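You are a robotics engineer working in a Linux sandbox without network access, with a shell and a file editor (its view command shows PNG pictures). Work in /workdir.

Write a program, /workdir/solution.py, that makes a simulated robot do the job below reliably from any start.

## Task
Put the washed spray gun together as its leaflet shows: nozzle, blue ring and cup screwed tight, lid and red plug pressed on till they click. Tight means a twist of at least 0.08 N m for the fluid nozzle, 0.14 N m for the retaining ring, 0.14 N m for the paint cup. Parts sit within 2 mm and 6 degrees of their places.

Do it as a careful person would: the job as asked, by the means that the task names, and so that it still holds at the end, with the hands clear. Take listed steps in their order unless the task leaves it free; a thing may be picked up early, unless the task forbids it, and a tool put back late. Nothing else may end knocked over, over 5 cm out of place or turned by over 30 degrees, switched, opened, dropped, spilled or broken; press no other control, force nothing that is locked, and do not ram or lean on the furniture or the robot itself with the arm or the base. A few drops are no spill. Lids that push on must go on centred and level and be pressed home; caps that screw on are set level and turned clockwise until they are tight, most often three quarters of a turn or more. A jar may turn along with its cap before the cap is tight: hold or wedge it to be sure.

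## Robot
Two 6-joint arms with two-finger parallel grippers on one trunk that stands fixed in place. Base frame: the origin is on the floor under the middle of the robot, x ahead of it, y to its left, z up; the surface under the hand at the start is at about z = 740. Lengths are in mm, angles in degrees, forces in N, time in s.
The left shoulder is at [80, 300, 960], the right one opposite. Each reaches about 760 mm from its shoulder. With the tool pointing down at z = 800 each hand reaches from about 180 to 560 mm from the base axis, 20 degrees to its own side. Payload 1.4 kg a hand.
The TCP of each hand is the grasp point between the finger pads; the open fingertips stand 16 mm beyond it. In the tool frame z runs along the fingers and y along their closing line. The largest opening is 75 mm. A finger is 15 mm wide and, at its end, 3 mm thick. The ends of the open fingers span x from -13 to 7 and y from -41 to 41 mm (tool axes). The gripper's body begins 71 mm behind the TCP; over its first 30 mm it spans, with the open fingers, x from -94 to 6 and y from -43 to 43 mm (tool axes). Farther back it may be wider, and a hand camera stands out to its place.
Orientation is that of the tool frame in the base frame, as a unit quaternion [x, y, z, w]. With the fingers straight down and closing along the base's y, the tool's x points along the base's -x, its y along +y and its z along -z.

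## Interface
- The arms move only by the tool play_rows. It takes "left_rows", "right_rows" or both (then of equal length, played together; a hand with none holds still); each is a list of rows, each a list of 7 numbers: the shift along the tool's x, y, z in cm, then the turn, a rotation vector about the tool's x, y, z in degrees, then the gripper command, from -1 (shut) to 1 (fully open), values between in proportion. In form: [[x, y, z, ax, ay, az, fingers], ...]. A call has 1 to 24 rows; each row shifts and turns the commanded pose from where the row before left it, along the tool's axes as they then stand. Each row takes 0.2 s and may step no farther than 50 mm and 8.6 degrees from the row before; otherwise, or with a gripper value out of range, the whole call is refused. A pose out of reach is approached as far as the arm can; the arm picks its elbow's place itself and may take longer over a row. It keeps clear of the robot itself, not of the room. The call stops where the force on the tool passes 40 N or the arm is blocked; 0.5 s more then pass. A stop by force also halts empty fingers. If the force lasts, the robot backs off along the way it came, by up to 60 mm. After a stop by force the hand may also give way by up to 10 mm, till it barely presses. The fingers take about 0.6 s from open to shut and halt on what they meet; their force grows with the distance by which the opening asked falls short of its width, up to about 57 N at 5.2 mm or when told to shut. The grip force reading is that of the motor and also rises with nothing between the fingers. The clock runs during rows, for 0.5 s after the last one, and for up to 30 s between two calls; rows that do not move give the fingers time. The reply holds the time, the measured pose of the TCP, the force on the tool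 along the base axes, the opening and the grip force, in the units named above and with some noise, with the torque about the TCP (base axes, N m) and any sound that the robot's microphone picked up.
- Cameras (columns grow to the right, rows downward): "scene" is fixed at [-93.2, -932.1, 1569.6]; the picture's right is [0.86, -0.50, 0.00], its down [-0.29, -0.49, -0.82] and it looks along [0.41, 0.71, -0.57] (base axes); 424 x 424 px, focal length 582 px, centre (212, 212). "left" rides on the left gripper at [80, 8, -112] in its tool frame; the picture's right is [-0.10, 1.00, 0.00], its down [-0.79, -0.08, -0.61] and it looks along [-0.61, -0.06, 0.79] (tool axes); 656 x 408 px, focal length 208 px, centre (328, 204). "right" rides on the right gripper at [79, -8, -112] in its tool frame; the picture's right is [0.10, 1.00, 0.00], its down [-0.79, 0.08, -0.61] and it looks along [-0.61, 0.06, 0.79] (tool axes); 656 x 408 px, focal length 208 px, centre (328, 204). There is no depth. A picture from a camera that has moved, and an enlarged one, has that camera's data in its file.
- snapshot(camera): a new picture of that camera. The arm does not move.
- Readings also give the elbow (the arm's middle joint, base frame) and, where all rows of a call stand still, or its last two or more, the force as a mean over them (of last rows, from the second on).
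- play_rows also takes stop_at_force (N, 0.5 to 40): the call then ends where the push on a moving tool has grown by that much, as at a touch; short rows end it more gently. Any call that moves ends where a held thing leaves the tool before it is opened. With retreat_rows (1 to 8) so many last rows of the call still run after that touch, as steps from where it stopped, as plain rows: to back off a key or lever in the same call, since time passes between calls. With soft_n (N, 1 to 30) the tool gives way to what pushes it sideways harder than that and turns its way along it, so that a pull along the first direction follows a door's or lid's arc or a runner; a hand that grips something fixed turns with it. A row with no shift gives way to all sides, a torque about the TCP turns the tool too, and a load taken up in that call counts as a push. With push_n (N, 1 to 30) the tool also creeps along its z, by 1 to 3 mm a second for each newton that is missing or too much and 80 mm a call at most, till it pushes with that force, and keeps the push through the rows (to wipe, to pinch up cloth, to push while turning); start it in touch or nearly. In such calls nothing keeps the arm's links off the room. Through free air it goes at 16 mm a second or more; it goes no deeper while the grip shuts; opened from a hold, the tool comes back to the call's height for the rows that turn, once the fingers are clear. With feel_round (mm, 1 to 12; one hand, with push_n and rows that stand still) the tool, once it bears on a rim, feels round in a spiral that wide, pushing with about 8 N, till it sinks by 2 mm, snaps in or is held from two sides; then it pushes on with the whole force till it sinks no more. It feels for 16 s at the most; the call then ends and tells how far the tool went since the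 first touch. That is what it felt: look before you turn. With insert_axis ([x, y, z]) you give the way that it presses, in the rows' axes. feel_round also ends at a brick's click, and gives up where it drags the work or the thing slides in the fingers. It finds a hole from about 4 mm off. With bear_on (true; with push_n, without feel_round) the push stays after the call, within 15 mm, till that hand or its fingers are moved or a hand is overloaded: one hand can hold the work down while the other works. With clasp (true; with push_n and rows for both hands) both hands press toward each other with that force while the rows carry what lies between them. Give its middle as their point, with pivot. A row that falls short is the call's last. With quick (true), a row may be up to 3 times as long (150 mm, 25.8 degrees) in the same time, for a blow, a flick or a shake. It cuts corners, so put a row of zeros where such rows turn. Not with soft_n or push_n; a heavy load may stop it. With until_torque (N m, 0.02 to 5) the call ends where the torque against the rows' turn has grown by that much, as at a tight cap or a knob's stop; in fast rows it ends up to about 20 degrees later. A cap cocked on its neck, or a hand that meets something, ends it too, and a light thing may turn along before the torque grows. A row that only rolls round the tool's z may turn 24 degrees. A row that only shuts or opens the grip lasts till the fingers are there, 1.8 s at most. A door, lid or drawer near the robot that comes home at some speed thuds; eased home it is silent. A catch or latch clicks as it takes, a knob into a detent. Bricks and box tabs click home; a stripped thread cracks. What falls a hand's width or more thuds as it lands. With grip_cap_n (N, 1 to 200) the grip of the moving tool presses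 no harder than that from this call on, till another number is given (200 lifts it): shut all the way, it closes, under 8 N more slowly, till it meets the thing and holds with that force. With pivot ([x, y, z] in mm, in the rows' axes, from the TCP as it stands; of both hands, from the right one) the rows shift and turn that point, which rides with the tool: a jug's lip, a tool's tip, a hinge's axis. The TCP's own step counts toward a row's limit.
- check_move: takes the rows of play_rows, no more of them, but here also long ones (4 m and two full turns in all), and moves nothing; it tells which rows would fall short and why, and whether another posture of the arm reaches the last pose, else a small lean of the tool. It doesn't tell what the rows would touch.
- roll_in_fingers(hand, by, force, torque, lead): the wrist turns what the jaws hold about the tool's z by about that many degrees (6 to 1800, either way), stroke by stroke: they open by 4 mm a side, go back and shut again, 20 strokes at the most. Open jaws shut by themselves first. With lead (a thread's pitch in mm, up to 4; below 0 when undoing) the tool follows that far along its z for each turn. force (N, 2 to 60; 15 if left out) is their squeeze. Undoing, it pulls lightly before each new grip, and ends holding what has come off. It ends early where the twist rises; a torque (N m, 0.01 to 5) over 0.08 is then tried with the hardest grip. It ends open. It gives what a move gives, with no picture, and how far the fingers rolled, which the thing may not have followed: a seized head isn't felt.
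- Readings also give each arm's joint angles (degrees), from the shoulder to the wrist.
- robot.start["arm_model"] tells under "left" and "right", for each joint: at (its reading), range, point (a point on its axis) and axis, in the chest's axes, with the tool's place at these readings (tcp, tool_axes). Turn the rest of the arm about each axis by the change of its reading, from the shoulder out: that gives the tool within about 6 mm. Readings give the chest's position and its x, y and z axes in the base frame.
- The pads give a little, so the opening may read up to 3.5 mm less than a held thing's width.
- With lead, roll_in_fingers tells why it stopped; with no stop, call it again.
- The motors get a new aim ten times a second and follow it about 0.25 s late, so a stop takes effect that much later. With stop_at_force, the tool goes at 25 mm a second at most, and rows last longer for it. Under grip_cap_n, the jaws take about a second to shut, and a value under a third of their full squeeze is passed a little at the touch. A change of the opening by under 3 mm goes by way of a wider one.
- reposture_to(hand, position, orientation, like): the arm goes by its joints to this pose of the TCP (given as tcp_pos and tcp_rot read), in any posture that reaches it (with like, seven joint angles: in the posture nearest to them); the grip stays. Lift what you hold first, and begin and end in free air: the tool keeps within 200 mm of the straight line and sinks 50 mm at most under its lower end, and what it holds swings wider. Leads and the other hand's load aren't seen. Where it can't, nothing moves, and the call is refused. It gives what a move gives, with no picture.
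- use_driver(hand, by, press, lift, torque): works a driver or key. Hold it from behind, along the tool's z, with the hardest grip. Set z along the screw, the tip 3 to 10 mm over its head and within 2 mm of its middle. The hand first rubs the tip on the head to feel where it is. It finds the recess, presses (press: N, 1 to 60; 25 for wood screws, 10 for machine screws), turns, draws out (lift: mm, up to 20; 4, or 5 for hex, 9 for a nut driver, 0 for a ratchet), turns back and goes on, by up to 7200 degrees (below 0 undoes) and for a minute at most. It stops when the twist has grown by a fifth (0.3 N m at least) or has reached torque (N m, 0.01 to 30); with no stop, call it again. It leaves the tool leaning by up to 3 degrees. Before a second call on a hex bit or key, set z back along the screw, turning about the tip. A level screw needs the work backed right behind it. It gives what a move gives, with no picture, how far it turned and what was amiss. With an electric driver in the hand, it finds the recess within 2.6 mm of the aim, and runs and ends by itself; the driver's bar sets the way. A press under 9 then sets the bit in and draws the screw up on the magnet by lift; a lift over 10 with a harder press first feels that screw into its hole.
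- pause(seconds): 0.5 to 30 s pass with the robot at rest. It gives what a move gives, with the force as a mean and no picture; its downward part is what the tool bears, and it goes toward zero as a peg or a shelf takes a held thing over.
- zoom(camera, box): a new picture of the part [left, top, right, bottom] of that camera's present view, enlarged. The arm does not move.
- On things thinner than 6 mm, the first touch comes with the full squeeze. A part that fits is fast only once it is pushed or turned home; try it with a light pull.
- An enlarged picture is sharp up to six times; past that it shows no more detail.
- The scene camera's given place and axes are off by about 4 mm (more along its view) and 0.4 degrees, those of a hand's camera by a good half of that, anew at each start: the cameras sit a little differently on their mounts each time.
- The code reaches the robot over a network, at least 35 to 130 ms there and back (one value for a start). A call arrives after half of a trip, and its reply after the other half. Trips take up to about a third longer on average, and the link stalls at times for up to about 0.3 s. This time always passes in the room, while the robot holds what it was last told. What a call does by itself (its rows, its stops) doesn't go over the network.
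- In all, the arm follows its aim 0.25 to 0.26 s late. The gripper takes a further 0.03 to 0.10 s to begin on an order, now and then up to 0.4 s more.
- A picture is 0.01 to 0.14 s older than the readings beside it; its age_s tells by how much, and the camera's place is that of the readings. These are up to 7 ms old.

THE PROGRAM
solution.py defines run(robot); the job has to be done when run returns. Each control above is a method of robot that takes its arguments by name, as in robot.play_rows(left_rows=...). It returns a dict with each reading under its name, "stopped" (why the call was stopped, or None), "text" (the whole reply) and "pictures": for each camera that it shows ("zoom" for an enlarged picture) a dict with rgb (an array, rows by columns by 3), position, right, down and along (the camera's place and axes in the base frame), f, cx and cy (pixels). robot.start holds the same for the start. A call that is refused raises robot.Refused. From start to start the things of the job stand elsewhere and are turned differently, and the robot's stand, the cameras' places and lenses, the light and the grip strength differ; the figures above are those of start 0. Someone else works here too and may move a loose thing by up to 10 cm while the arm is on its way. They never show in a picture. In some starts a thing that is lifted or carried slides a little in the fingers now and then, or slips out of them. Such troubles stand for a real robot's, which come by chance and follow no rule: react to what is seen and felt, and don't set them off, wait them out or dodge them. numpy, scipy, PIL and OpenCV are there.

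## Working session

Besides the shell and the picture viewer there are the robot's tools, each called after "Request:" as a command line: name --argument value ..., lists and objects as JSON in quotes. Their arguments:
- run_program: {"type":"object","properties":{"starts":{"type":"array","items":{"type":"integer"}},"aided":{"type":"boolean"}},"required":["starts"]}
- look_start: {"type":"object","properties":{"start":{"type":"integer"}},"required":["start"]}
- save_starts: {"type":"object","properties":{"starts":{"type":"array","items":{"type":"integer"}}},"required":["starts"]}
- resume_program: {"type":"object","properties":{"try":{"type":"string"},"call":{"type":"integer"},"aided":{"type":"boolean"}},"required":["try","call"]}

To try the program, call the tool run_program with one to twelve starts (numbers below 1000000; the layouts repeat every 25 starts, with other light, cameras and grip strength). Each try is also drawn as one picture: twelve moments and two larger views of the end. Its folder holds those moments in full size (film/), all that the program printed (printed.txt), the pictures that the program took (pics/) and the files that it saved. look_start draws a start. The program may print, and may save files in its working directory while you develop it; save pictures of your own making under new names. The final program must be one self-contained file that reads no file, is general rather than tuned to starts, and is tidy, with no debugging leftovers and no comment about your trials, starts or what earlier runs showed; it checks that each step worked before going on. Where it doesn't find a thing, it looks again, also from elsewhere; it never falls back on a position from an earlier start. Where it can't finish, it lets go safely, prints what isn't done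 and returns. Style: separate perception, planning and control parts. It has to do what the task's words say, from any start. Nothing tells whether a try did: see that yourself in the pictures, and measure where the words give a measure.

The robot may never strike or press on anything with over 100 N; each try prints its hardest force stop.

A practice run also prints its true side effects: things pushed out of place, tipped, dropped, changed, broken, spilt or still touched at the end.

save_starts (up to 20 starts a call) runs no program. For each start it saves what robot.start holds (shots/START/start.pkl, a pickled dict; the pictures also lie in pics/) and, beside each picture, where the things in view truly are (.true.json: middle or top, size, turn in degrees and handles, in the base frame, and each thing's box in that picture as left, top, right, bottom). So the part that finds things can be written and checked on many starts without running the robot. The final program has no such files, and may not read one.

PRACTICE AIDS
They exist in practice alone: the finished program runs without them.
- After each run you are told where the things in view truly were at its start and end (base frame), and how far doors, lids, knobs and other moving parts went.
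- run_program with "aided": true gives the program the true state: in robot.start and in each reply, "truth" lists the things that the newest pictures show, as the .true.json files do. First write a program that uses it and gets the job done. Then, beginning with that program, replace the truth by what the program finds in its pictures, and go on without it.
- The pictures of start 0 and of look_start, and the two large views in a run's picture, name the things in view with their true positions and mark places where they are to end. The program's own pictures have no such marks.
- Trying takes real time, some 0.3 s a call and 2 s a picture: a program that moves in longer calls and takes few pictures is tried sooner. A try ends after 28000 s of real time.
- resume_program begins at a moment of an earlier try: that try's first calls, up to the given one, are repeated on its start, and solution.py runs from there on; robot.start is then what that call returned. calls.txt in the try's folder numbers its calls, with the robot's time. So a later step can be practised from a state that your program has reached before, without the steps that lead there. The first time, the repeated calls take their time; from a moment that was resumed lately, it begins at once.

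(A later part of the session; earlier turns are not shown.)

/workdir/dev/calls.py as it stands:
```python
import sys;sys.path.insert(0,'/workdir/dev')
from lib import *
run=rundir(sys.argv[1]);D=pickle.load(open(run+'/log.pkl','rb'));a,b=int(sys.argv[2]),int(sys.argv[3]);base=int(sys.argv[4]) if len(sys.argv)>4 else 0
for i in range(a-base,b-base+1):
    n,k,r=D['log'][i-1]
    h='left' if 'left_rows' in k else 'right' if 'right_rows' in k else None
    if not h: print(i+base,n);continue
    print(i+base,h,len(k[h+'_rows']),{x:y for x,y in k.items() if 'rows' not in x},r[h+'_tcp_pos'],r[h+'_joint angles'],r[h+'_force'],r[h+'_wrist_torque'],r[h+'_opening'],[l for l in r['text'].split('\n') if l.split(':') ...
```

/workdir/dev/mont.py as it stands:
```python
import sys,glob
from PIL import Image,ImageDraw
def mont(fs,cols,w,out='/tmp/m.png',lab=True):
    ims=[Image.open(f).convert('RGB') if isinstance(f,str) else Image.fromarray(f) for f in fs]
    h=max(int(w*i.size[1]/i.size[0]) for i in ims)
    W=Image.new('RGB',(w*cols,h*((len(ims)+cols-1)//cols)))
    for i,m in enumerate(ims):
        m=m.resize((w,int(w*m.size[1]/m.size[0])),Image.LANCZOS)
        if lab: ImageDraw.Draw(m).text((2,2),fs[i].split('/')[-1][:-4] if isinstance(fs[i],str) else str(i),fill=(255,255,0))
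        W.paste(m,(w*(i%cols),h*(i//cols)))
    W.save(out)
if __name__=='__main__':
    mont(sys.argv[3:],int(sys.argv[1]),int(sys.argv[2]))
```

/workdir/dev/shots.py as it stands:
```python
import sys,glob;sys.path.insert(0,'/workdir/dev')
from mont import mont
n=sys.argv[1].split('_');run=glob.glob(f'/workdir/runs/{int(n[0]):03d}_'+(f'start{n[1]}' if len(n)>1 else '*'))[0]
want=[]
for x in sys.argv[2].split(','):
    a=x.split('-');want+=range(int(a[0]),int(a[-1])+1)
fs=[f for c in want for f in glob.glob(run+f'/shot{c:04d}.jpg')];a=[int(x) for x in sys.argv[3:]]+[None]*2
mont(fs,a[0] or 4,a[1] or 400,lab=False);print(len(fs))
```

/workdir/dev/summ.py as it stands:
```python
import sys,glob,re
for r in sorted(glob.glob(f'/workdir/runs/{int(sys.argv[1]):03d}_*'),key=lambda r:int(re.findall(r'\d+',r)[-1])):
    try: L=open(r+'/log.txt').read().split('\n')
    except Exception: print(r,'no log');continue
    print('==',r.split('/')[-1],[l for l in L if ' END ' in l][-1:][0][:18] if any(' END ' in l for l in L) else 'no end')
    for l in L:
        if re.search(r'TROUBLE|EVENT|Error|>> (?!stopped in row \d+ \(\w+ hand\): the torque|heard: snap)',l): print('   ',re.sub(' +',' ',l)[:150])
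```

Request:
run_program --starts '[40,43,19,20,21,22,23,24]'

```text
start 40: the program ran to its end; ended at 1400 s after 825 calls; force stops 0; side effects: none; picture: runs/044_start40/film.png
truly, at the start (base frame, mm): head gasket middle [455.0, 42.0, 758.0], turned -90.0 degrees; air baffle middle [347.0, 137.0, 744.0], turned -88.0 degrees; air cap middle [599.0, -61.0, 757.0], turned -76.0 degrees; stick filter middle [535.0, -335.0, 765.0], turned -90.0 degrees; paint strainer middle [553.0, -249.0, 750.0], turned -89.0 degrees; fluid nozzle middle [528.0, 124.0, 751.0], turned -106.0 degrees; retaining ring middle [630.0, 4.0, 752.0], turned -105.0 degrees; paint cup middle [535.0, -390.0, 790.0], turned -90.0 degrees; cup lid middle [443.0, -449.0, 751.0], turned -55.0 degrees; vent plug middle [620.0, -325.0, 755.0], turned -90.0 degrees; walnut diamond middle [495.0, 270.0, 746.0], turned 5.0 degrees; holly diamond middle [500.0, 200.0, 746.0], turned -7.0 degrees; holly diamond middle [605.0, 270.0, 746.0], turned -4.0 degrees; walnut diamond middle [610.0, 200.0, 746.0], turned 3.0 degrees; candle stand top middle [590.0, 445.0, 753.0], turned -90.0 degrees; padauk square middle [705.0, 273.0, 746.0], turned -88.0 degrees
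truly, at the end (base frame, mm): air cap middle [475.0, -159.0, 930.0], turned -89.0 degrees; fluid nozzle middle [475.0, -160.0, 925.0], turned -139.0 degrees; retaining ring middle [475.0, -160.0, 908.0], turned -114.0 degrees; paint cup middle [475.0, -245.0, 898.0], turned -85.0 degrees; cup lid middle [475.0, -245.0, 946.0], turned -25.0 degrees; vent plug middle [475.0, -245.0, 960.0], turned -79.0 degrees; walnut diamond middle [495.0, 270.0, 746.0], turned 5.0 degrees; holly diamond middle [500.0, 200.0, 746.0], turned -7.0 degrees; candle stand top middle [590.0, 445.0, 753.0], turned -90.0 degrees; holly diamond middle [605.0, 270.0, 746.0], turned -4.0 degrees; walnut diamond middle [610.0, 200.0, 746.0], turned 3.0 degrees; holly diamond middle [500.0, 625.0, 746.0], turned -7.0 degrees
done 10

start 43: the program ran to its end; ended at 1446 s after 820 calls; force stops 0; side effects: none; picture: runs/044_start43/film.png
truly, at the start (base frame, mm): head gasket middle [455.0, 42.0, 758.0], turned -90.0 degrees; air baffle middle [404.0, 101.0, 744.0], turned -82.0 degrees; air cap middle [605.0, -51.0, 757.0], turned -123.0 degrees; stick filter middle [535.0, -335.0, 765.0], turned -90.0 degrees; paint strainer middle [539.0, -255.0, 750.0], turned -78.0 degrees; fluid nozzle middle [528.0, 125.0, 751.0], turned -117.0 degrees; retaining ring middle [592.0, 24.0, 752.0], turned -84.0 degrees; cup lid middle [331.0, -306.0, 751.0], turned -63.0 degrees; vent plug middle [620.0, -325.0, 755.0], turned -90.0 degrees; walnut diamond middle [495.0, 270.0, 746.0], turned 5.0 degrees; holly diamond middle [500.0, 200.0, 746.0], turned -7.0 degrees; holly diamond middle [605.0, 270.0, 746.0], turned -4.0 degrees; walnut diamond middle [610.0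, 200.0, 746.0], turned 3.0 degrees; candle stand top middle [590.0, 445.0, 753.0], turned -90.0 degrees; padauk square middle [705.0, 273.0, 746.0], turned -88.0 degrees; padauk square middle [705.0, 195.0, 746.0], turned -95.0 degrees
truly, at the end (base frame, mm): air cap middle [475.0, -161.0, 930.0], turned -90.0 degrees; fluid nozzle middle [475.0, -160.0, 925.0], turned -138.0 degrees; retaining ring middle [475.0, -160.0, 908.0], turned -104.0 degrees; paint cup middle [475.0, -245.0, 898.0], turned -86.0 degrees; cup lid middle [475.0, -245.0, 946.0], turned -38.0 degrees; vent plug middle [475.0, -245.0, 960.0], turned -79.0 degrees; walnut diamond middle [495.0, 270.0, 746.0], turned 5.0 degrees; holly diamond middle [500.0, 200.0, 746.0], turned -7.0 degrees; candle stand top middle [590.0, 445.0, 753.0], turned -90.0 degrees; holly diamond middle [605.0, 270.0, 746.0], turned -4.0 degrees; walnut diamond middle [610.0, 200.0, 746.0], turned 3.0 degrees; holly diamond middle [500.0, 625.0, 746.0], turned -7.0 degrees
done 10

start 19: the program ran to its end; ended at 1287 s after 796 calls; force stops 0; side effects: none; picture: runs/044_start19/film.png
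truly, at the start (base frame, mm): head gasket middle [455.0, 142.0, 758.0], turned -90.0 degrees; air baffle middle [510.0, 85.0, 744.0], turned -105.0 degrees; air cap middle [567.0, 97.0, 757.0], turned -112.0 degrees; stick filter middle [535.0, -235.0, 765.0], turned -90.0 degrees; paint strainer middle [450.0, -187.0, 750.0], turned -118.0 degrees; fluid nozzle middle [395.0, 148.0, 751.0], turned -50.0 degrees; retaining ring middle [619.0, 183.0, 752.0], turned -105.0 degrees; paint cup middle [535.0, -290.0, 790.0], turned -90.0 degrees; cup lid middle [339.0, -202.0, 751.0], turned -92.0 degrees; vent plug middle [620.0, -225.0, 755.0], turned -90.0 degrees; holly diamond middle [500.0, 300.0, 746.0], turned -7.0 degrees; walnut diamond middle [495.0, 370.0, 746.0], turned 5.0 degrees; walnut diamond middle [610.0, 300.0, 746.0], turned 3.0 degrees; holly diamond middle [605.0, 370.0, 746.0], turned -4.0 degrees; padauk square middle [705.0, 295.0, 746.0], turned -95.0 degrees; candle stand top middle [590.0, 545.0, 753.0], turned -90.0 degrees
truly, at the end (base frame, mm): air cap middle [475.0, -60.0, 930.0], turned -90.0 degrees; retaining ring middle [475.0, -60.0, 908.0], turned -133.0 degrees; paint cup middle [475.0, -145.0, 899.0], turned -85.0 degrees; cup lid middle [475.0, -145.0, 946.0], turned -90.0 degrees; vent plug middle [475.0, -145.0, 960.0], turned -79.0 degrees; walnut diamond middle [495.0, 370.0, 746.0], turned 5.0 degrees; holly diamond middle [500.0, 300.0, 746.0], turned -7.0 degrees; holly diamond middle [605.0, 370.0, 746.0], turned -4.0 degrees; walnut diamond middle [610.0, 300.0, 746.0], turned 3.0 degrees; candle stand top middle [590.0, 545.0, 753.0], turned -90.0 degrees
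done 10

start 20: the program ran to its end; ended at 1317 s after 788 calls; force stops 0; side effects: none; picture: runs/044_start20/film.png
truly, at the start (base frame, mm): head gasket middle [455.0, 142.0, 758.0], turned -90.0 degrees; air baffle middle [363.0, 214.0, 744.0], turned -91.0 degrees; air cap middle [598.0, 76.0, 757.0], turned -62.0 degrees; stick filter middle [535.0, -235.0, 765.0], turned -90.0 degrees; paint strainer middle [387.0, -169.0, 750.0], turned -116.0 degrees; fluid nozzle middle [408.0, 107.0, 751.0], turned -95.0 degrees; retaining ring middle [579.0, 227.0, 752.0], turned -87.0 degrees; paint cup middle [535.0, -290.0, 790.0], turned -90.0 degrees; cup lid middle [346.0, -273.0, 751.0], turned -112.0 degrees; vent plug middle [620.0, -225.0, 755.0], turned -90.0 degrees; holly diamond middle [500.0, 300.0, 746.0], turned -7.0 degrees; walnut diamond middle [495.0, 370.0, 746.0], turned 5.0 degrees; walnut diamond middle [610.0, 300.0, 746.0], turned 3.0 degrees; holly diamond middle [605.0, 370.0, 746.0], turned -4.0 degrees; padauk square middle [705.0, 295.0, 746.0], turned -95.0 degrees; candle stand top middle [590.0, 545.0, 753.0], turned -90.0 degrees
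truly, at the end (base frame, mm): air cap middle [476.0, -60.0, 930.0], turned -92.0 degrees; stick filter middle [468.0, -156.0, 746.0], turned -104.0 degrees; retaining ring middle [475.0, -60.0, 908.0], turned -106.0 degrees; paint cup middle [475.0, -145.0, 899.0], turned -75.0 degrees; cup lid middle [475.0, -145.0, 946.0], turned -96.0 degrees; vent plug middle [475.0, -145.0, 960.0], turned -77.0 degrees; walnut diamond middle [495.0, 370.0, 746.0], turned 5.0 degrees; holly diamond middle [500.0, 300.0, 746.0], turned -7.0 degrees; holly diamond middle [605.0, 370.0, 746.0], turned -4.0 degrees; walnut diamond middle [610.0, 300.0, 746.0], turned 3.0 degrees; candle stand top middle [590.0, 545.0, 753.0], turned -90.0 degrees
done 10

start 21: the program ran to its end; ended at 1156 s after 725 calls; force stops 0; side effects: none; picture: runs/044_start21/film.png
truly, at the start (base frame, mm): head gasket middle [455.0, 142.0, 758.0], turned -90.0 degrees; air baffle middle [359.0, 119.0, 744.0], turned -68.0 degrees; air cap middle [527.0, 118.0, 757.0], turned -88.0 degrees; stick filter middle [535.0, -235.0, 765.0], turned -90.0 degrees; paint strainer middle [371.0, -183.0, 750.0], turned -91.0 degrees; fluid nozzle middle [553.0, 205.0, 751.0], turned -88.0 degrees; retaining ring middle [599.0, 143.0, 752.0], turned -78.0 degrees; paint cup middle [535.0, -290.0, 790.0], turned -90.0 degrees; cup lid middle [367.0, -272.0, 751.0], turned -85.0 degrees; vent plug middle [620.0, -225.0, 755.0], turned -90.0 degrees; holly diamond middle [500.0, 300.0, 746.0], turned -7.0 degrees; walnut diamond middle [495.0, 370.0, 746.0], turned 5.0 degrees; walnut diamond middle [610.0, 300.0, 746.0], turned 3.0 degrees; holly diamond middle [605.0, 370.0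, 746.0], turned -4.0 degrees; padauk square middle [705.0, 295.0, 746.0], turned -95.0 degrees; candle stand top middle [590.0, 545.0, 753.0], turned -90.0 degrees
truly, at the end (base frame, mm): air cap middle [475.0, -60.0, 930.0], turned -91.0 degrees; fluid nozzle middle [475.0, -60.0, 925.0], turned -126.0 degrees; retaining ring middle [475.0, -60.0, 908.0], turned -103.0 degrees; paint cup middle [475.0, -145.0, 898.0], turned -70.0 degrees; cup lid middle [475.0, -145.0, 946.0], turned -69.0 degrees; vent plug middle [475.0, -145.0, 960.0], turned -84.0 degrees; walnut diamond middle [495.0, 370.0, 746.0], turned 5.0 degrees; holly diamond middle [500.0, 300.0, 746.0], turned -7.0 degrees; holly diamond middle [605.0, 370.0, 746.0], turned -4.0 degrees; walnut diamond middle [610.0, 300.0, 746.0], turned 3.0 degrees; candle stand top middle [590.0, 545.0, 753.0], turned -90.0 degrees
done 10

start 22: the program ran to its end; ended at 1303 s after 845 calls; force stops 0; side effects: none; picture: runs/044_start22/film.png
truly, at the start (base frame, mm): head gasket middle [455.0, 142.0, 758.0], turned -90.0 degrees; air baffle middle [549.0, 231.0, 744.0], turned -106.0 degrees; air cap middle [599.0, 22.0, 757.0], turned -106.0 degrees; stick filter middle [535.0, -235.0, 765.0], turned -90.0 degrees; paint strainer middle [389.0, -158.0, 750.0], turned -102.0 degrees; fluid nozzle middle [403.0, 223.0, 751.0], turned -74.0 degrees; retaining ring middle [527.0, 113.0, 752.0], turned -124.0 degrees; paint cup middle [535.0, -290.0, 790.0], turned -90.0 degrees; cup lid middle [372.0, -303.0, 751.0], turned -69.0 degrees; vent plug middle [620.0, -225.0, 755.0], turned -90.0 degrees; holly diamond middle [500.0, 300.0, 746.0], turned -7.0 degrees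; walnut diamond middle [495.0, 370.0, 746.0], turned 5.0 degrees; walnut diamond middle [610.0, 300.0, 746.0], turned 3.0 degrees; holly diamond middle [605.0, 370.0, 746.0], turned -4.0 degrees; padauk square middle [705.0, 295.0, 746.0], turned -95.0 degrees; candle stand top middle [590.0, 545.0, 753.0], turned -90.0 degrees
truly, at the end (base frame, mm): air baffle middle [475.0, -60.0, 908.0], turned -133.0 degrees; air cap middle [476.0, -60.0, 930.0], turned -89.0 degrees; fluid nozzle middle [475.0, -60.0, 925.0], turned -148.0 degrees; retaining ring middle [475.0, -60.0, 908.0], turned -159.0 degrees; paint cup middle [475.0, -145.0, 898.0], turned -70.0 degrees; cup lid middle [475.0, -145.0, 946.0], turned -52.0 degrees; vent plug middle [475.0, -145.0, 960.0], turned -78.0 degrees; walnut diamond middle [495.0, 370.0, 746.0], turned 5.0 degrees; holly diamond middle [500.0, 300.0, 746.0], turned -7.0 degrees; holly diamond middle [605.0, 370.0, 746.0], turned -4.0 degrees; walnut diamond middle [610.0, 300.0, 746.0], turned 3.0 degrees; candle stand top middle [590.0, 545.0, 753.0], turned -90.0 degrees
done 10

start 23: the program ran to its end; ended at 1200 s after 783 calls; force stops 0; side effects: none; picture: runs/044_start23/film.png
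truly, at the start (base frame, mm): head gasket middle [455.0, 142.0, 758.0], turned -90.0 degrees; air baffle middle [434.0, 220.0, 744.0], turned -96.0 degrees; air cap middle [570.0, 96.0, 757.0], turned -101.0 degrees; stick filter middle [535.0, -235.0, 765.0], turned -90.0 degrees; paint strainer middle [429.0, -262.0, 750.0], turned -107.0 degrees; fluid nozzle middle [567.0, 184.0, 751.0], turned -122.0 degrees; retaining ring middle [634.0, 190.0, 752.0], turned -107.0 degrees; paint cup middle [535.0, -290.0, 790.0], turned -90.0 degrees; cup lid middle [330.0, -194.0, 751.0], turned -84.0 degrees; vent plug middle [620.0, -225.0, 755.0], turned -90.0 degrees; holly diamond middle [500.0, 300.0, 746.0], turned -7.0 degrees; walnut diamond middle [495.0, 370.0, 746.0], turned 5.0 degrees; walnut diamond middle [610.0, 300.0, 746.0], turned 3.0 degrees; holly diamond middle [605.0, 370.0, 746.0], turned -4.0 degrees; padauk square middle [705.0, 295.0, 746.0], turned -95.0 degrees; candle stand top middle [590.0, 545.0, 753.0], turned -90.0 degrees
truly, at the end (base frame, mm): air baffle middle [476.0, -60.0, 908.0], turned -90.0 degrees; air cap middle [475.0, -60.0, 930.0], turned -90.0 degrees; fluid nozzle middle [475.0, -60.0, 925.0], turned -130.0 degrees; retaining ring middle [475.0, -60.0, 908.0], turned -150.0 degrees; paint cup middle [475.0, -145.0, 899.0], turned -85.0 degrees; cup lid middle [475.0, -145.0, 946.0], turned -85.0 degrees; vent plug middle [475.0, -145.0, 960.0], turned -80.0 degrees; walnut diamond middle [495.0, 370.0, 746.0], turned 5.0 degrees; holly diamond middle [500.0, 300.0, 746.0], turned -7.0 degrees; holly diamond middle [605.0, 370.0, 746.0], turned -4.0 degrees; walnut diamond middle [610.0, 300.0, 746.0], turned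 3.0 degrees; candle stand top middle [590.0, 545.0, 753.0], turned -90.0 degrees
done 10

start 24: the program ran to its end; ended at 1045 s after 675 calls; force stops 0; side effects: none; picture: runs/044_start24/film.png
truly, at the start (base frame, mm): head gasket middle [455.0, 142.0, 758.0], turned -90.0 degrees; air baffle middle [393.0, 143.0, 744.0], turned -98.0 degrees; air cap middle [524.0, 151.0, 757.0], turned -115.0 degrees; stick filter middle [535.0, -235.0, 765.0], turned -90.0 degrees; paint strainer middle [322.0, -109.0, 750.0], turned -95.0 degrees; fluid nozzle middle [460.0, 84.0, 751.0], turned -83.0 degrees; retaining ring middle [602.0, 124.0, 752.0], turned -121.0 degrees; paint cup middle [535.0, -290.0, 790.0], turned -90.0 degrees; cup lid middle [330.0, -249.0, 751.0], turned -85.0 degrees; vent plug middle [620.0, -225.0, 755.0], turned -90.0 degrees; holly diamond middle [500.0, 300.0, 746.0], turned -7.0 degrees; walnut diamond middle [495.0, 370.0, 746.0], turned 5.0 degrees; walnut diamond middle [610.0, 300.0, 746.0], turned 3.0 degrees; holly diamond middle [605.0, 370.0, 746.0], turned -4.0 degrees; padauk square middle [705.0, 295.0, 746.0], turned -95.0 degrees; candle stand top middle [590.0, 545.0, 753.0], turned -90.0 degrees
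truly, at the end (base frame, mm): head gasket middle [475.0, -60.0, 902.0], turned -110.0 degrees; air baffle middle [475.0, -60.0, 908.0], turned -110.0 degrees; air cap middle [524.0, 151.0, 757.0], turned -115.0 degrees; stick filter middle [535.0, -235.0, 765.0], turned -90.0 degrees; paint strainer middle [322.0, -109.0, 750.0], turned -95.0 degrees; fluid nozzle middle [460.0, 84.0, 751.0], turned -83.0 degrees; retaining ring middle [602.0, 124.0, 752.0], turned -121.0 degrees; paint cup middle [535.0, -290.0, 790.0], turned -90.0 degrees; cup lid middle [330.0, -249.0, 751.0], turned -85.0 degrees; vent plug middle [620.0, -225.0, 755.0], turned -90.0 degrees; walnut diamond middle [495.0, 370.0, 746.0], turned 5.0 degrees; holly diamond middle [500.0, 300.0, 746.0], turned -7.0 degrees; holly diamond middle [605.0, 370.0, 746.0], turned -4.0 degrees; walnut diamond middle [610.0, 300.0, 746.0], turned 3.0 degrees; candle stand top middle [590.0, 545.0, 753.0], turned -90.0 degrees
Could not fit the nozzle: no hand can take it
Could not fit the nozzle: no hand can take it
Could not fit the nozzle: no hand can take it
Could not fit the nozzle: no hand can take it
Could not fit the nozzle: no hand can take it
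Could not fit the nozzle: no hand can take it
Could not fit the nozzle: no hand can take it
Could not fit the nozzle: no hand can take it
Not fitted: nozzle, air cap, ring, filter, cup, strainer, lid, plug
done 2
```

```bash
cd /workdir && python3 dev/summ.py 44 | cut -c1-140 | uniq -c -f1 | head -60; sed -n '/mark filter/,/mark strainer/p' runs/044_start20/log.txt | grep -v 'aim_camera\|stroke:' | cut -c1-200 | head -70
```

```text
      1 == 044_start19  796 END cpu 150 [
      2      740 >> stopped in row 3 (right hand): it sank and bears again, or is held from two sides
      1 == 044_start20  788 END cpu 159 [
      1      530 >> heard: thud
      1      711 >> stopped in row 3 (right hand): it sank and bears again, or is held from two sides
      1 == 044_start21  725 END cpu 142 [
      1 == 044_start22  845 END cpu 147 [
      1      787 >> stopped in row 3 (right hand): it sank and bears again, or is held from two sides
      1 == 044_start23  783 END cpu 138 [
      1 == 044_start24  675 END cpu 118 [
      8      200 !! TROUBLE nozzle no hand can take it
      1 == 044_start40  825 END cpu 158 [
      2      126 >> stopped in row 3 (left hand): it sank and bears again, or is held from two sides
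      1      776 >> stopped in row 3 (right hand): it sank and bears again, or is held from two sides
      1 == 044_start43  820 END cpu 175 [
      1      397 >> stopped in row 3 (left hand): it sank and bears again, or is held from two sides
 441 == mark filter call 441 t None cpu 98
 441 MOUNT filter 0
 441  all_in_place [ 529.74 -231.88  745.82]
 444   spot_part: strainer right guess [ 382.33 -167.06  733.91] -> [-0.52  1.82 -1.31] y-0 s0.88 n471 c0.85 
 446   spot_part: plug right guess [ 613.41 -223.17  740.18] -> [-1.34  1.3  -0.42] y0 s0.78 n152 c0.91 
 448   spot_part: filter right guess [ 529.74 -231.88  745.82] -> [-1.55  0.09 -0.06] y-0 s0.81 n163 c0.89 
 450   spot_part: lid right guess [ 340.61 -269.81  734.04] -> [-0.52  1.32 -1.16] y0 s0.92 n538 c0.91 
 452   spot_part: cup right guess [ 528.64 -288.    741.38] -> [-0.32  1.78 -0.89] y-0 s0.63 n464 c0.91 
 452  way_to_gun: [right Grasp(filter[ 529.74 -231.88  745.82] y-0.0 t0.0 take -2 lean 40 open 24.0 lift [ 0.  0. 39.] put 31 span [-29.  91.])]
 452  pick right Grasp(filter[ 529.74 -231.88  745.82] y-0.0 t0.0 take -2 lean 40 open 24.0 lift [ 0.  0. 39.] put 31 span [-29.  91.])
 455   spot_part: filter right guess [ 529.74 -231.88  745.82] -> [-2.39 -1.09 -1.03] y-0 s0.89 n119 c0.91 
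 459   spot_part: filter right guess [ 527.35 -232.97  744.8 ] -> [ 0.44  1.89 -0.42] y-0 s0.87 n119 c0.91 
 461   take: op10.9 F[ 0.5 -1.2 -0.8]
 463  pick: None [ 59.09 -88.73 -62.45] tilt [ 0.01 -0.07] F[ 0.4  0.8 -3.3] T0.0 op10.9 
 463  bring
 466   anchor: right [0.05 0.29 0.28] span 6.0 s0.71 n348
 467   anchor: left [-0.37  0.05 -0.85] span 6.0 s0.54 n348
 467   relate: filter [ 1.19 -2.09 22.56] tilt [-0.23  0.31] moved [1.79 0.26 0.4 ] s0.77 n253 
 468  bring: None [-0.49 -0.51  4.94] tilt [0.01 0.03] F[1.7 0.9 1.6] T-0.01 op10.9 
 468  set_on
 468   line_up 3
 471    anchor: right [-0.56  0.53 -0.29] span 2.3 s0.74 n347
 472    relate: filter [-1.72  0.01  2.61] tilt [0.5  0.29] moved [ 0.16  0.12 -0.19] s0.76 n256 
 474    anchor: right [ 0.03 -0.05 -0.  ] span 2.0 s0.81 n345
 475    relate: filter [-1.16 -0.14  2.1 ] tilt [0.28 0.2 ] moved [-0.17 -0.09  0.07] s0.75 n256 
 475   line_up: None [-1.16 -0.14  2.1 ] tilt [0.28 0.2 ] F[2.1 1.9 0.3] T-0.02 op10.9 
 481   lower: None [  1.24   0.11 -11.36] tilt [-0.36 -0.11] F[-0.2 -0.8  4.7] T-0.05 op10.9 
 482   anchor: right [0.41 0.12 0.88] span 2.4 s0.81 n299
 483   relate: filter [  0.64  -0.21 -10.97] tilt [-0.96 -0.42] moved [ 0.12 -0.03  0.11] s0.68 n112 
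 483  set_on: None [  0.64  -0.21 -10.97] tilt [-0.96 -0.42] F[-0.2 -0.8  4.7] T-0.05 op10.9 
 486  let_go: None  F[-2.3  0.7 -2.1] T0.06 op23.8 
 486  is_seated
 487   anchor: right [-0.64 -0.24 -0.92] span 2.6 s0.88 n264
 488   relate: filter [ -0.18  -0.19 -11.24] tilt [0.5  0.21] moved [-0.18 -0.19 -0.24] s0.68 n281 
 488  is_seated: True  F[-2.3  0.7 -2.1] T0.06 op23.8 
 488 == mark cup call 488 t None cpu 108
 488 MOUNT cup 0
 488  all_in_place [ 528.64 -288.    741.38]
 491   spot_part: strainer right guess [ 382.33 -167.06  733.91] -> [-0.75  1.59  0.44] y-0 s0.89 n471 c0.87 
 493   spot_part: plug right guess [ 613.41 -223.17  740.18] -> [-0.58  0.13 -0.4 ] y0 s0.81 n220 c0.92 
 495   spot_part: lid right guess [ 340.61 -269.81  734.04] -> [-0.8   0.54 -0.07] y0 s0.91 n538 c0.91 
 497   spot_part: cup right guess [ 528.64 -288.    741.38] -> [-0.7   0.93  0.11] y-0 s0.64 n463 c0.91 
 497  way_to_gun: [right Grasp(cup[ 528.64 -288.    741.38] y0.0 t0.0 take 1 lean 30 open 62.0 lift [ 0.  0. 65.] put 21 span [-49.  91.])]
 497  pick right Grasp(cup[ 528.64 -288.    741.38] y0.0 t0.0 take 1 lean 30 open 62.0 lift [ 0.  0. 65.] put 21 span [-49.  91.])
 500   spot_part: cup right guess [ 528.64 -288.    741.38] -> [-0.38  0.99 -0.14] y-0 s0.62 n475 c0.91 
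 505   spot_part: cup right guess [ 528.26 -287.01  741.23] -> [-0.29  0.29  0.13] y-0 s0.76 n480 c0.91 
 506   take: op49.4 F[2.9 0.2 1.2]
 508  pick: None [  57.26 -145.63  -41.13] tilt [ 0.37 -0.01] F[-0.5 -0.5 -3.4] T-0.01 op49.4 
 508  bring
 511   anchor: right [-0.1   1.16  0.3 ] span 4.3 s0.73 n285
 512   anchor: left [ 0.21 -0.13  0.57] span 3.1 s0.49 n291
 512   relate: cup [-2.78  0.25 38.13] tilt [ 0.54 -0.27] moved [0.42 0.33 0.47] s0.74 n620 
 514  bring: None [-0.92 -0.26 22.91] tilt [0.04 0.22] F[-0.2 -0.1  2. ] T0.0 op49.4 
 514  set_on
 514   line_up 3
 516    anchor: right [ 0.43 -1.21 -0.1 ] span 2.7 s0.78 n163
 517    relate: cup [-0.26 -1.55  2.91] tilt [-0.29  0.04] moved [-0.09 -0.06  0.09] s0.75 n718 
 523    anchor: right [-0.43  0.45 -0.22] span 2.0 s0.78 n157
 524    relate: cup [-0.93  0.02  2.59] tilt [ 0.02 -0.07] moved [ 0.07  0.02 -0.03] s0.74 n715 
 524   line_up: None [-0.93  0.02  2.59] tilt [ 0.02 -0.07] F[-0.7 -1.3 -1.2] T0.01 op49.4 
 527   feel_in: F[2.3 1.5 7.5]
 527   lower: None [ 2.42  0.7  -1.49] tilt [-3.65 -1.49] F[2.3 1.5 7.5] T-0.05 op49.2 
 528   anchor: right [ 1.72 -0.55  1.6 ] span 2.6 s0.73 n177
 529   anchor: left [-0.22 -0.09 -0.28] span 2.0 s0.45 n161
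 529   relate: cup [ 0.17 -1.16 -0.05] tilt [-0.41 -0.33] moved [-3.32 -1.32 -0.04] s0.70 n687 
 530      >> heard: thud
 531   anchor: right [-1.97  0.03 -1.85] span 2.7 s0.75 n123
 532   relate: cup [-17.68  -7.15  11.63] tilt [3.25 1.14] moved [ 0.45  0.22 -0.23] s0.71 n673 
 532   line_up 3
 542    settle: miss [-1.7  -0.4  -0.28] F[ 3.3  2.1 -0.7]
```

```bash
cd /workdir && python3 dev/calls.py 44_20 523 532; python3 dev/shots.py 44_20 516-550 4 440; sed -n '/mark filter/,/mark strainer/p' runs/044_start20/log.txt | grep -v 'aim_camera\|stroke:' | cut -c1-200 | sed -n '71,90p'
```

```text
523 zoom
524 zoom
525 right 3 {'stop_at_force': 15} [471.8, -140.3, 940.8] [21.3, 16.1, 0.0, 99.1, 29.9, 90.8, 2.3] [-3.9, -0.9, -1.4] [-0.03, -0.02, 0.0] 49.4 []
526 right 3 {'stop_at_force': 15} [470.9, -138.3, 940.6] [21.5, 16.1, 0.0, 99.3, 29.7, 90.9, 2.3] [1.0, 0.1, 5.7] [-0.06, 0.19, 0.03] 49.4 []
527 right 3 {'push_n': 5, 'feel_round': 3, 'insert_axis': [0.5723542550542059, -0.010878212929283884, 0.8199343090789711]} [468.7, -139.2, 940.7] [21.6, 12.6, 0.0, 105.5, 22.8, 90.9, 2.6] [2.3, 1.5, 7.5] [0.0, 0.06, -0.05] 49.2 []
528 zoom
529 zoom
530 right 8 {'stop_at_force': 20} [457.0, -144.6, 953.0] [21.5, 12.2, 0.0, 101.5, 31.3, 90.9, 2.5] [-0.1, 0.3, -3.2] [0.0, -0.05, -0.01] 49.2 []
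531 zoom
532 zoom
10
 543    anchor: right [0.26 0.5  0.49] span 2.6 s0.63 n202
 544    relate: cup [-8.74 -3.11  4.25] tilt [9.61 3.72] moved [-10.05  -3.85   0.75] s0.79 n452 
 555    anchor: right [ 0.28 -0.2   0.26] span 3.4 s0.73 n204
 556    relate: cup [-7.86 -2.91  3.73] tilt [6.73 2.46] moved [-6.99 -2.7   0.67] s0.80 n393 
 559    anchor: right [-0.3   0.42 -0.19] span 3.0 s0.75 n195
 560    relate: cup [-1.76 -0.77  1.34] tilt [0.31 0.26] moved [-0.28 -0.14 -0.02] s0.82 n392 
 560   line_up: None [-1.76 -0.77  1.34] tilt [0.31 0.26] F[ 3.4  1.7 -0.3] T-0.02 op49.0 
 565   lower: None [ 1.22  0.76 -9.05] tilt [-0.39 -0.17] F[-9.9 -3.3  8.5] T0.01 op49.0 
 566   anchor: right [ 0.64 -0.06  1.27] span 2.3 s0.72 n143
 567   relate: cup [ 0.15  0.03 -8.59] tilt [0.18 0.04] moved [-0.75 -0.35 -0.26] s0.80 n393 
 567  set_on: None [ 0.15  0.03 -8.59] tilt [0.18 0.04] F[-9.9 -3.3  8.5] T0.01 op49.0 
 568  start_thread
 570      >> stopped in row 14 (right hand): the torque grew by the amount asked
 570  start_thread: None [ 2.11 -2.21 -6.37] tilt [-0.58  0.79] F[1.7 3.1 2.2] T-0.05 op49.0 
 572  let_go: None  F[ 0.2  0.5 -0.5] T0.02 op61.9 
 572  strokes -1800
 572   best_turning: [30 -48.87 91.13]
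 576   anchor: right [-0.98 -0.5  -0.79] span 6.0 s0.84 n108
 577   anchor: left [-0.37 -0.57  0.1 ] span 2.3 s0.53 n134
 577   relate: cup [-0.22 -0.13 -8.83] tilt [0.18 0.07] moved [-0.22 -0.13 -0.23] s0.54 n1046 
```

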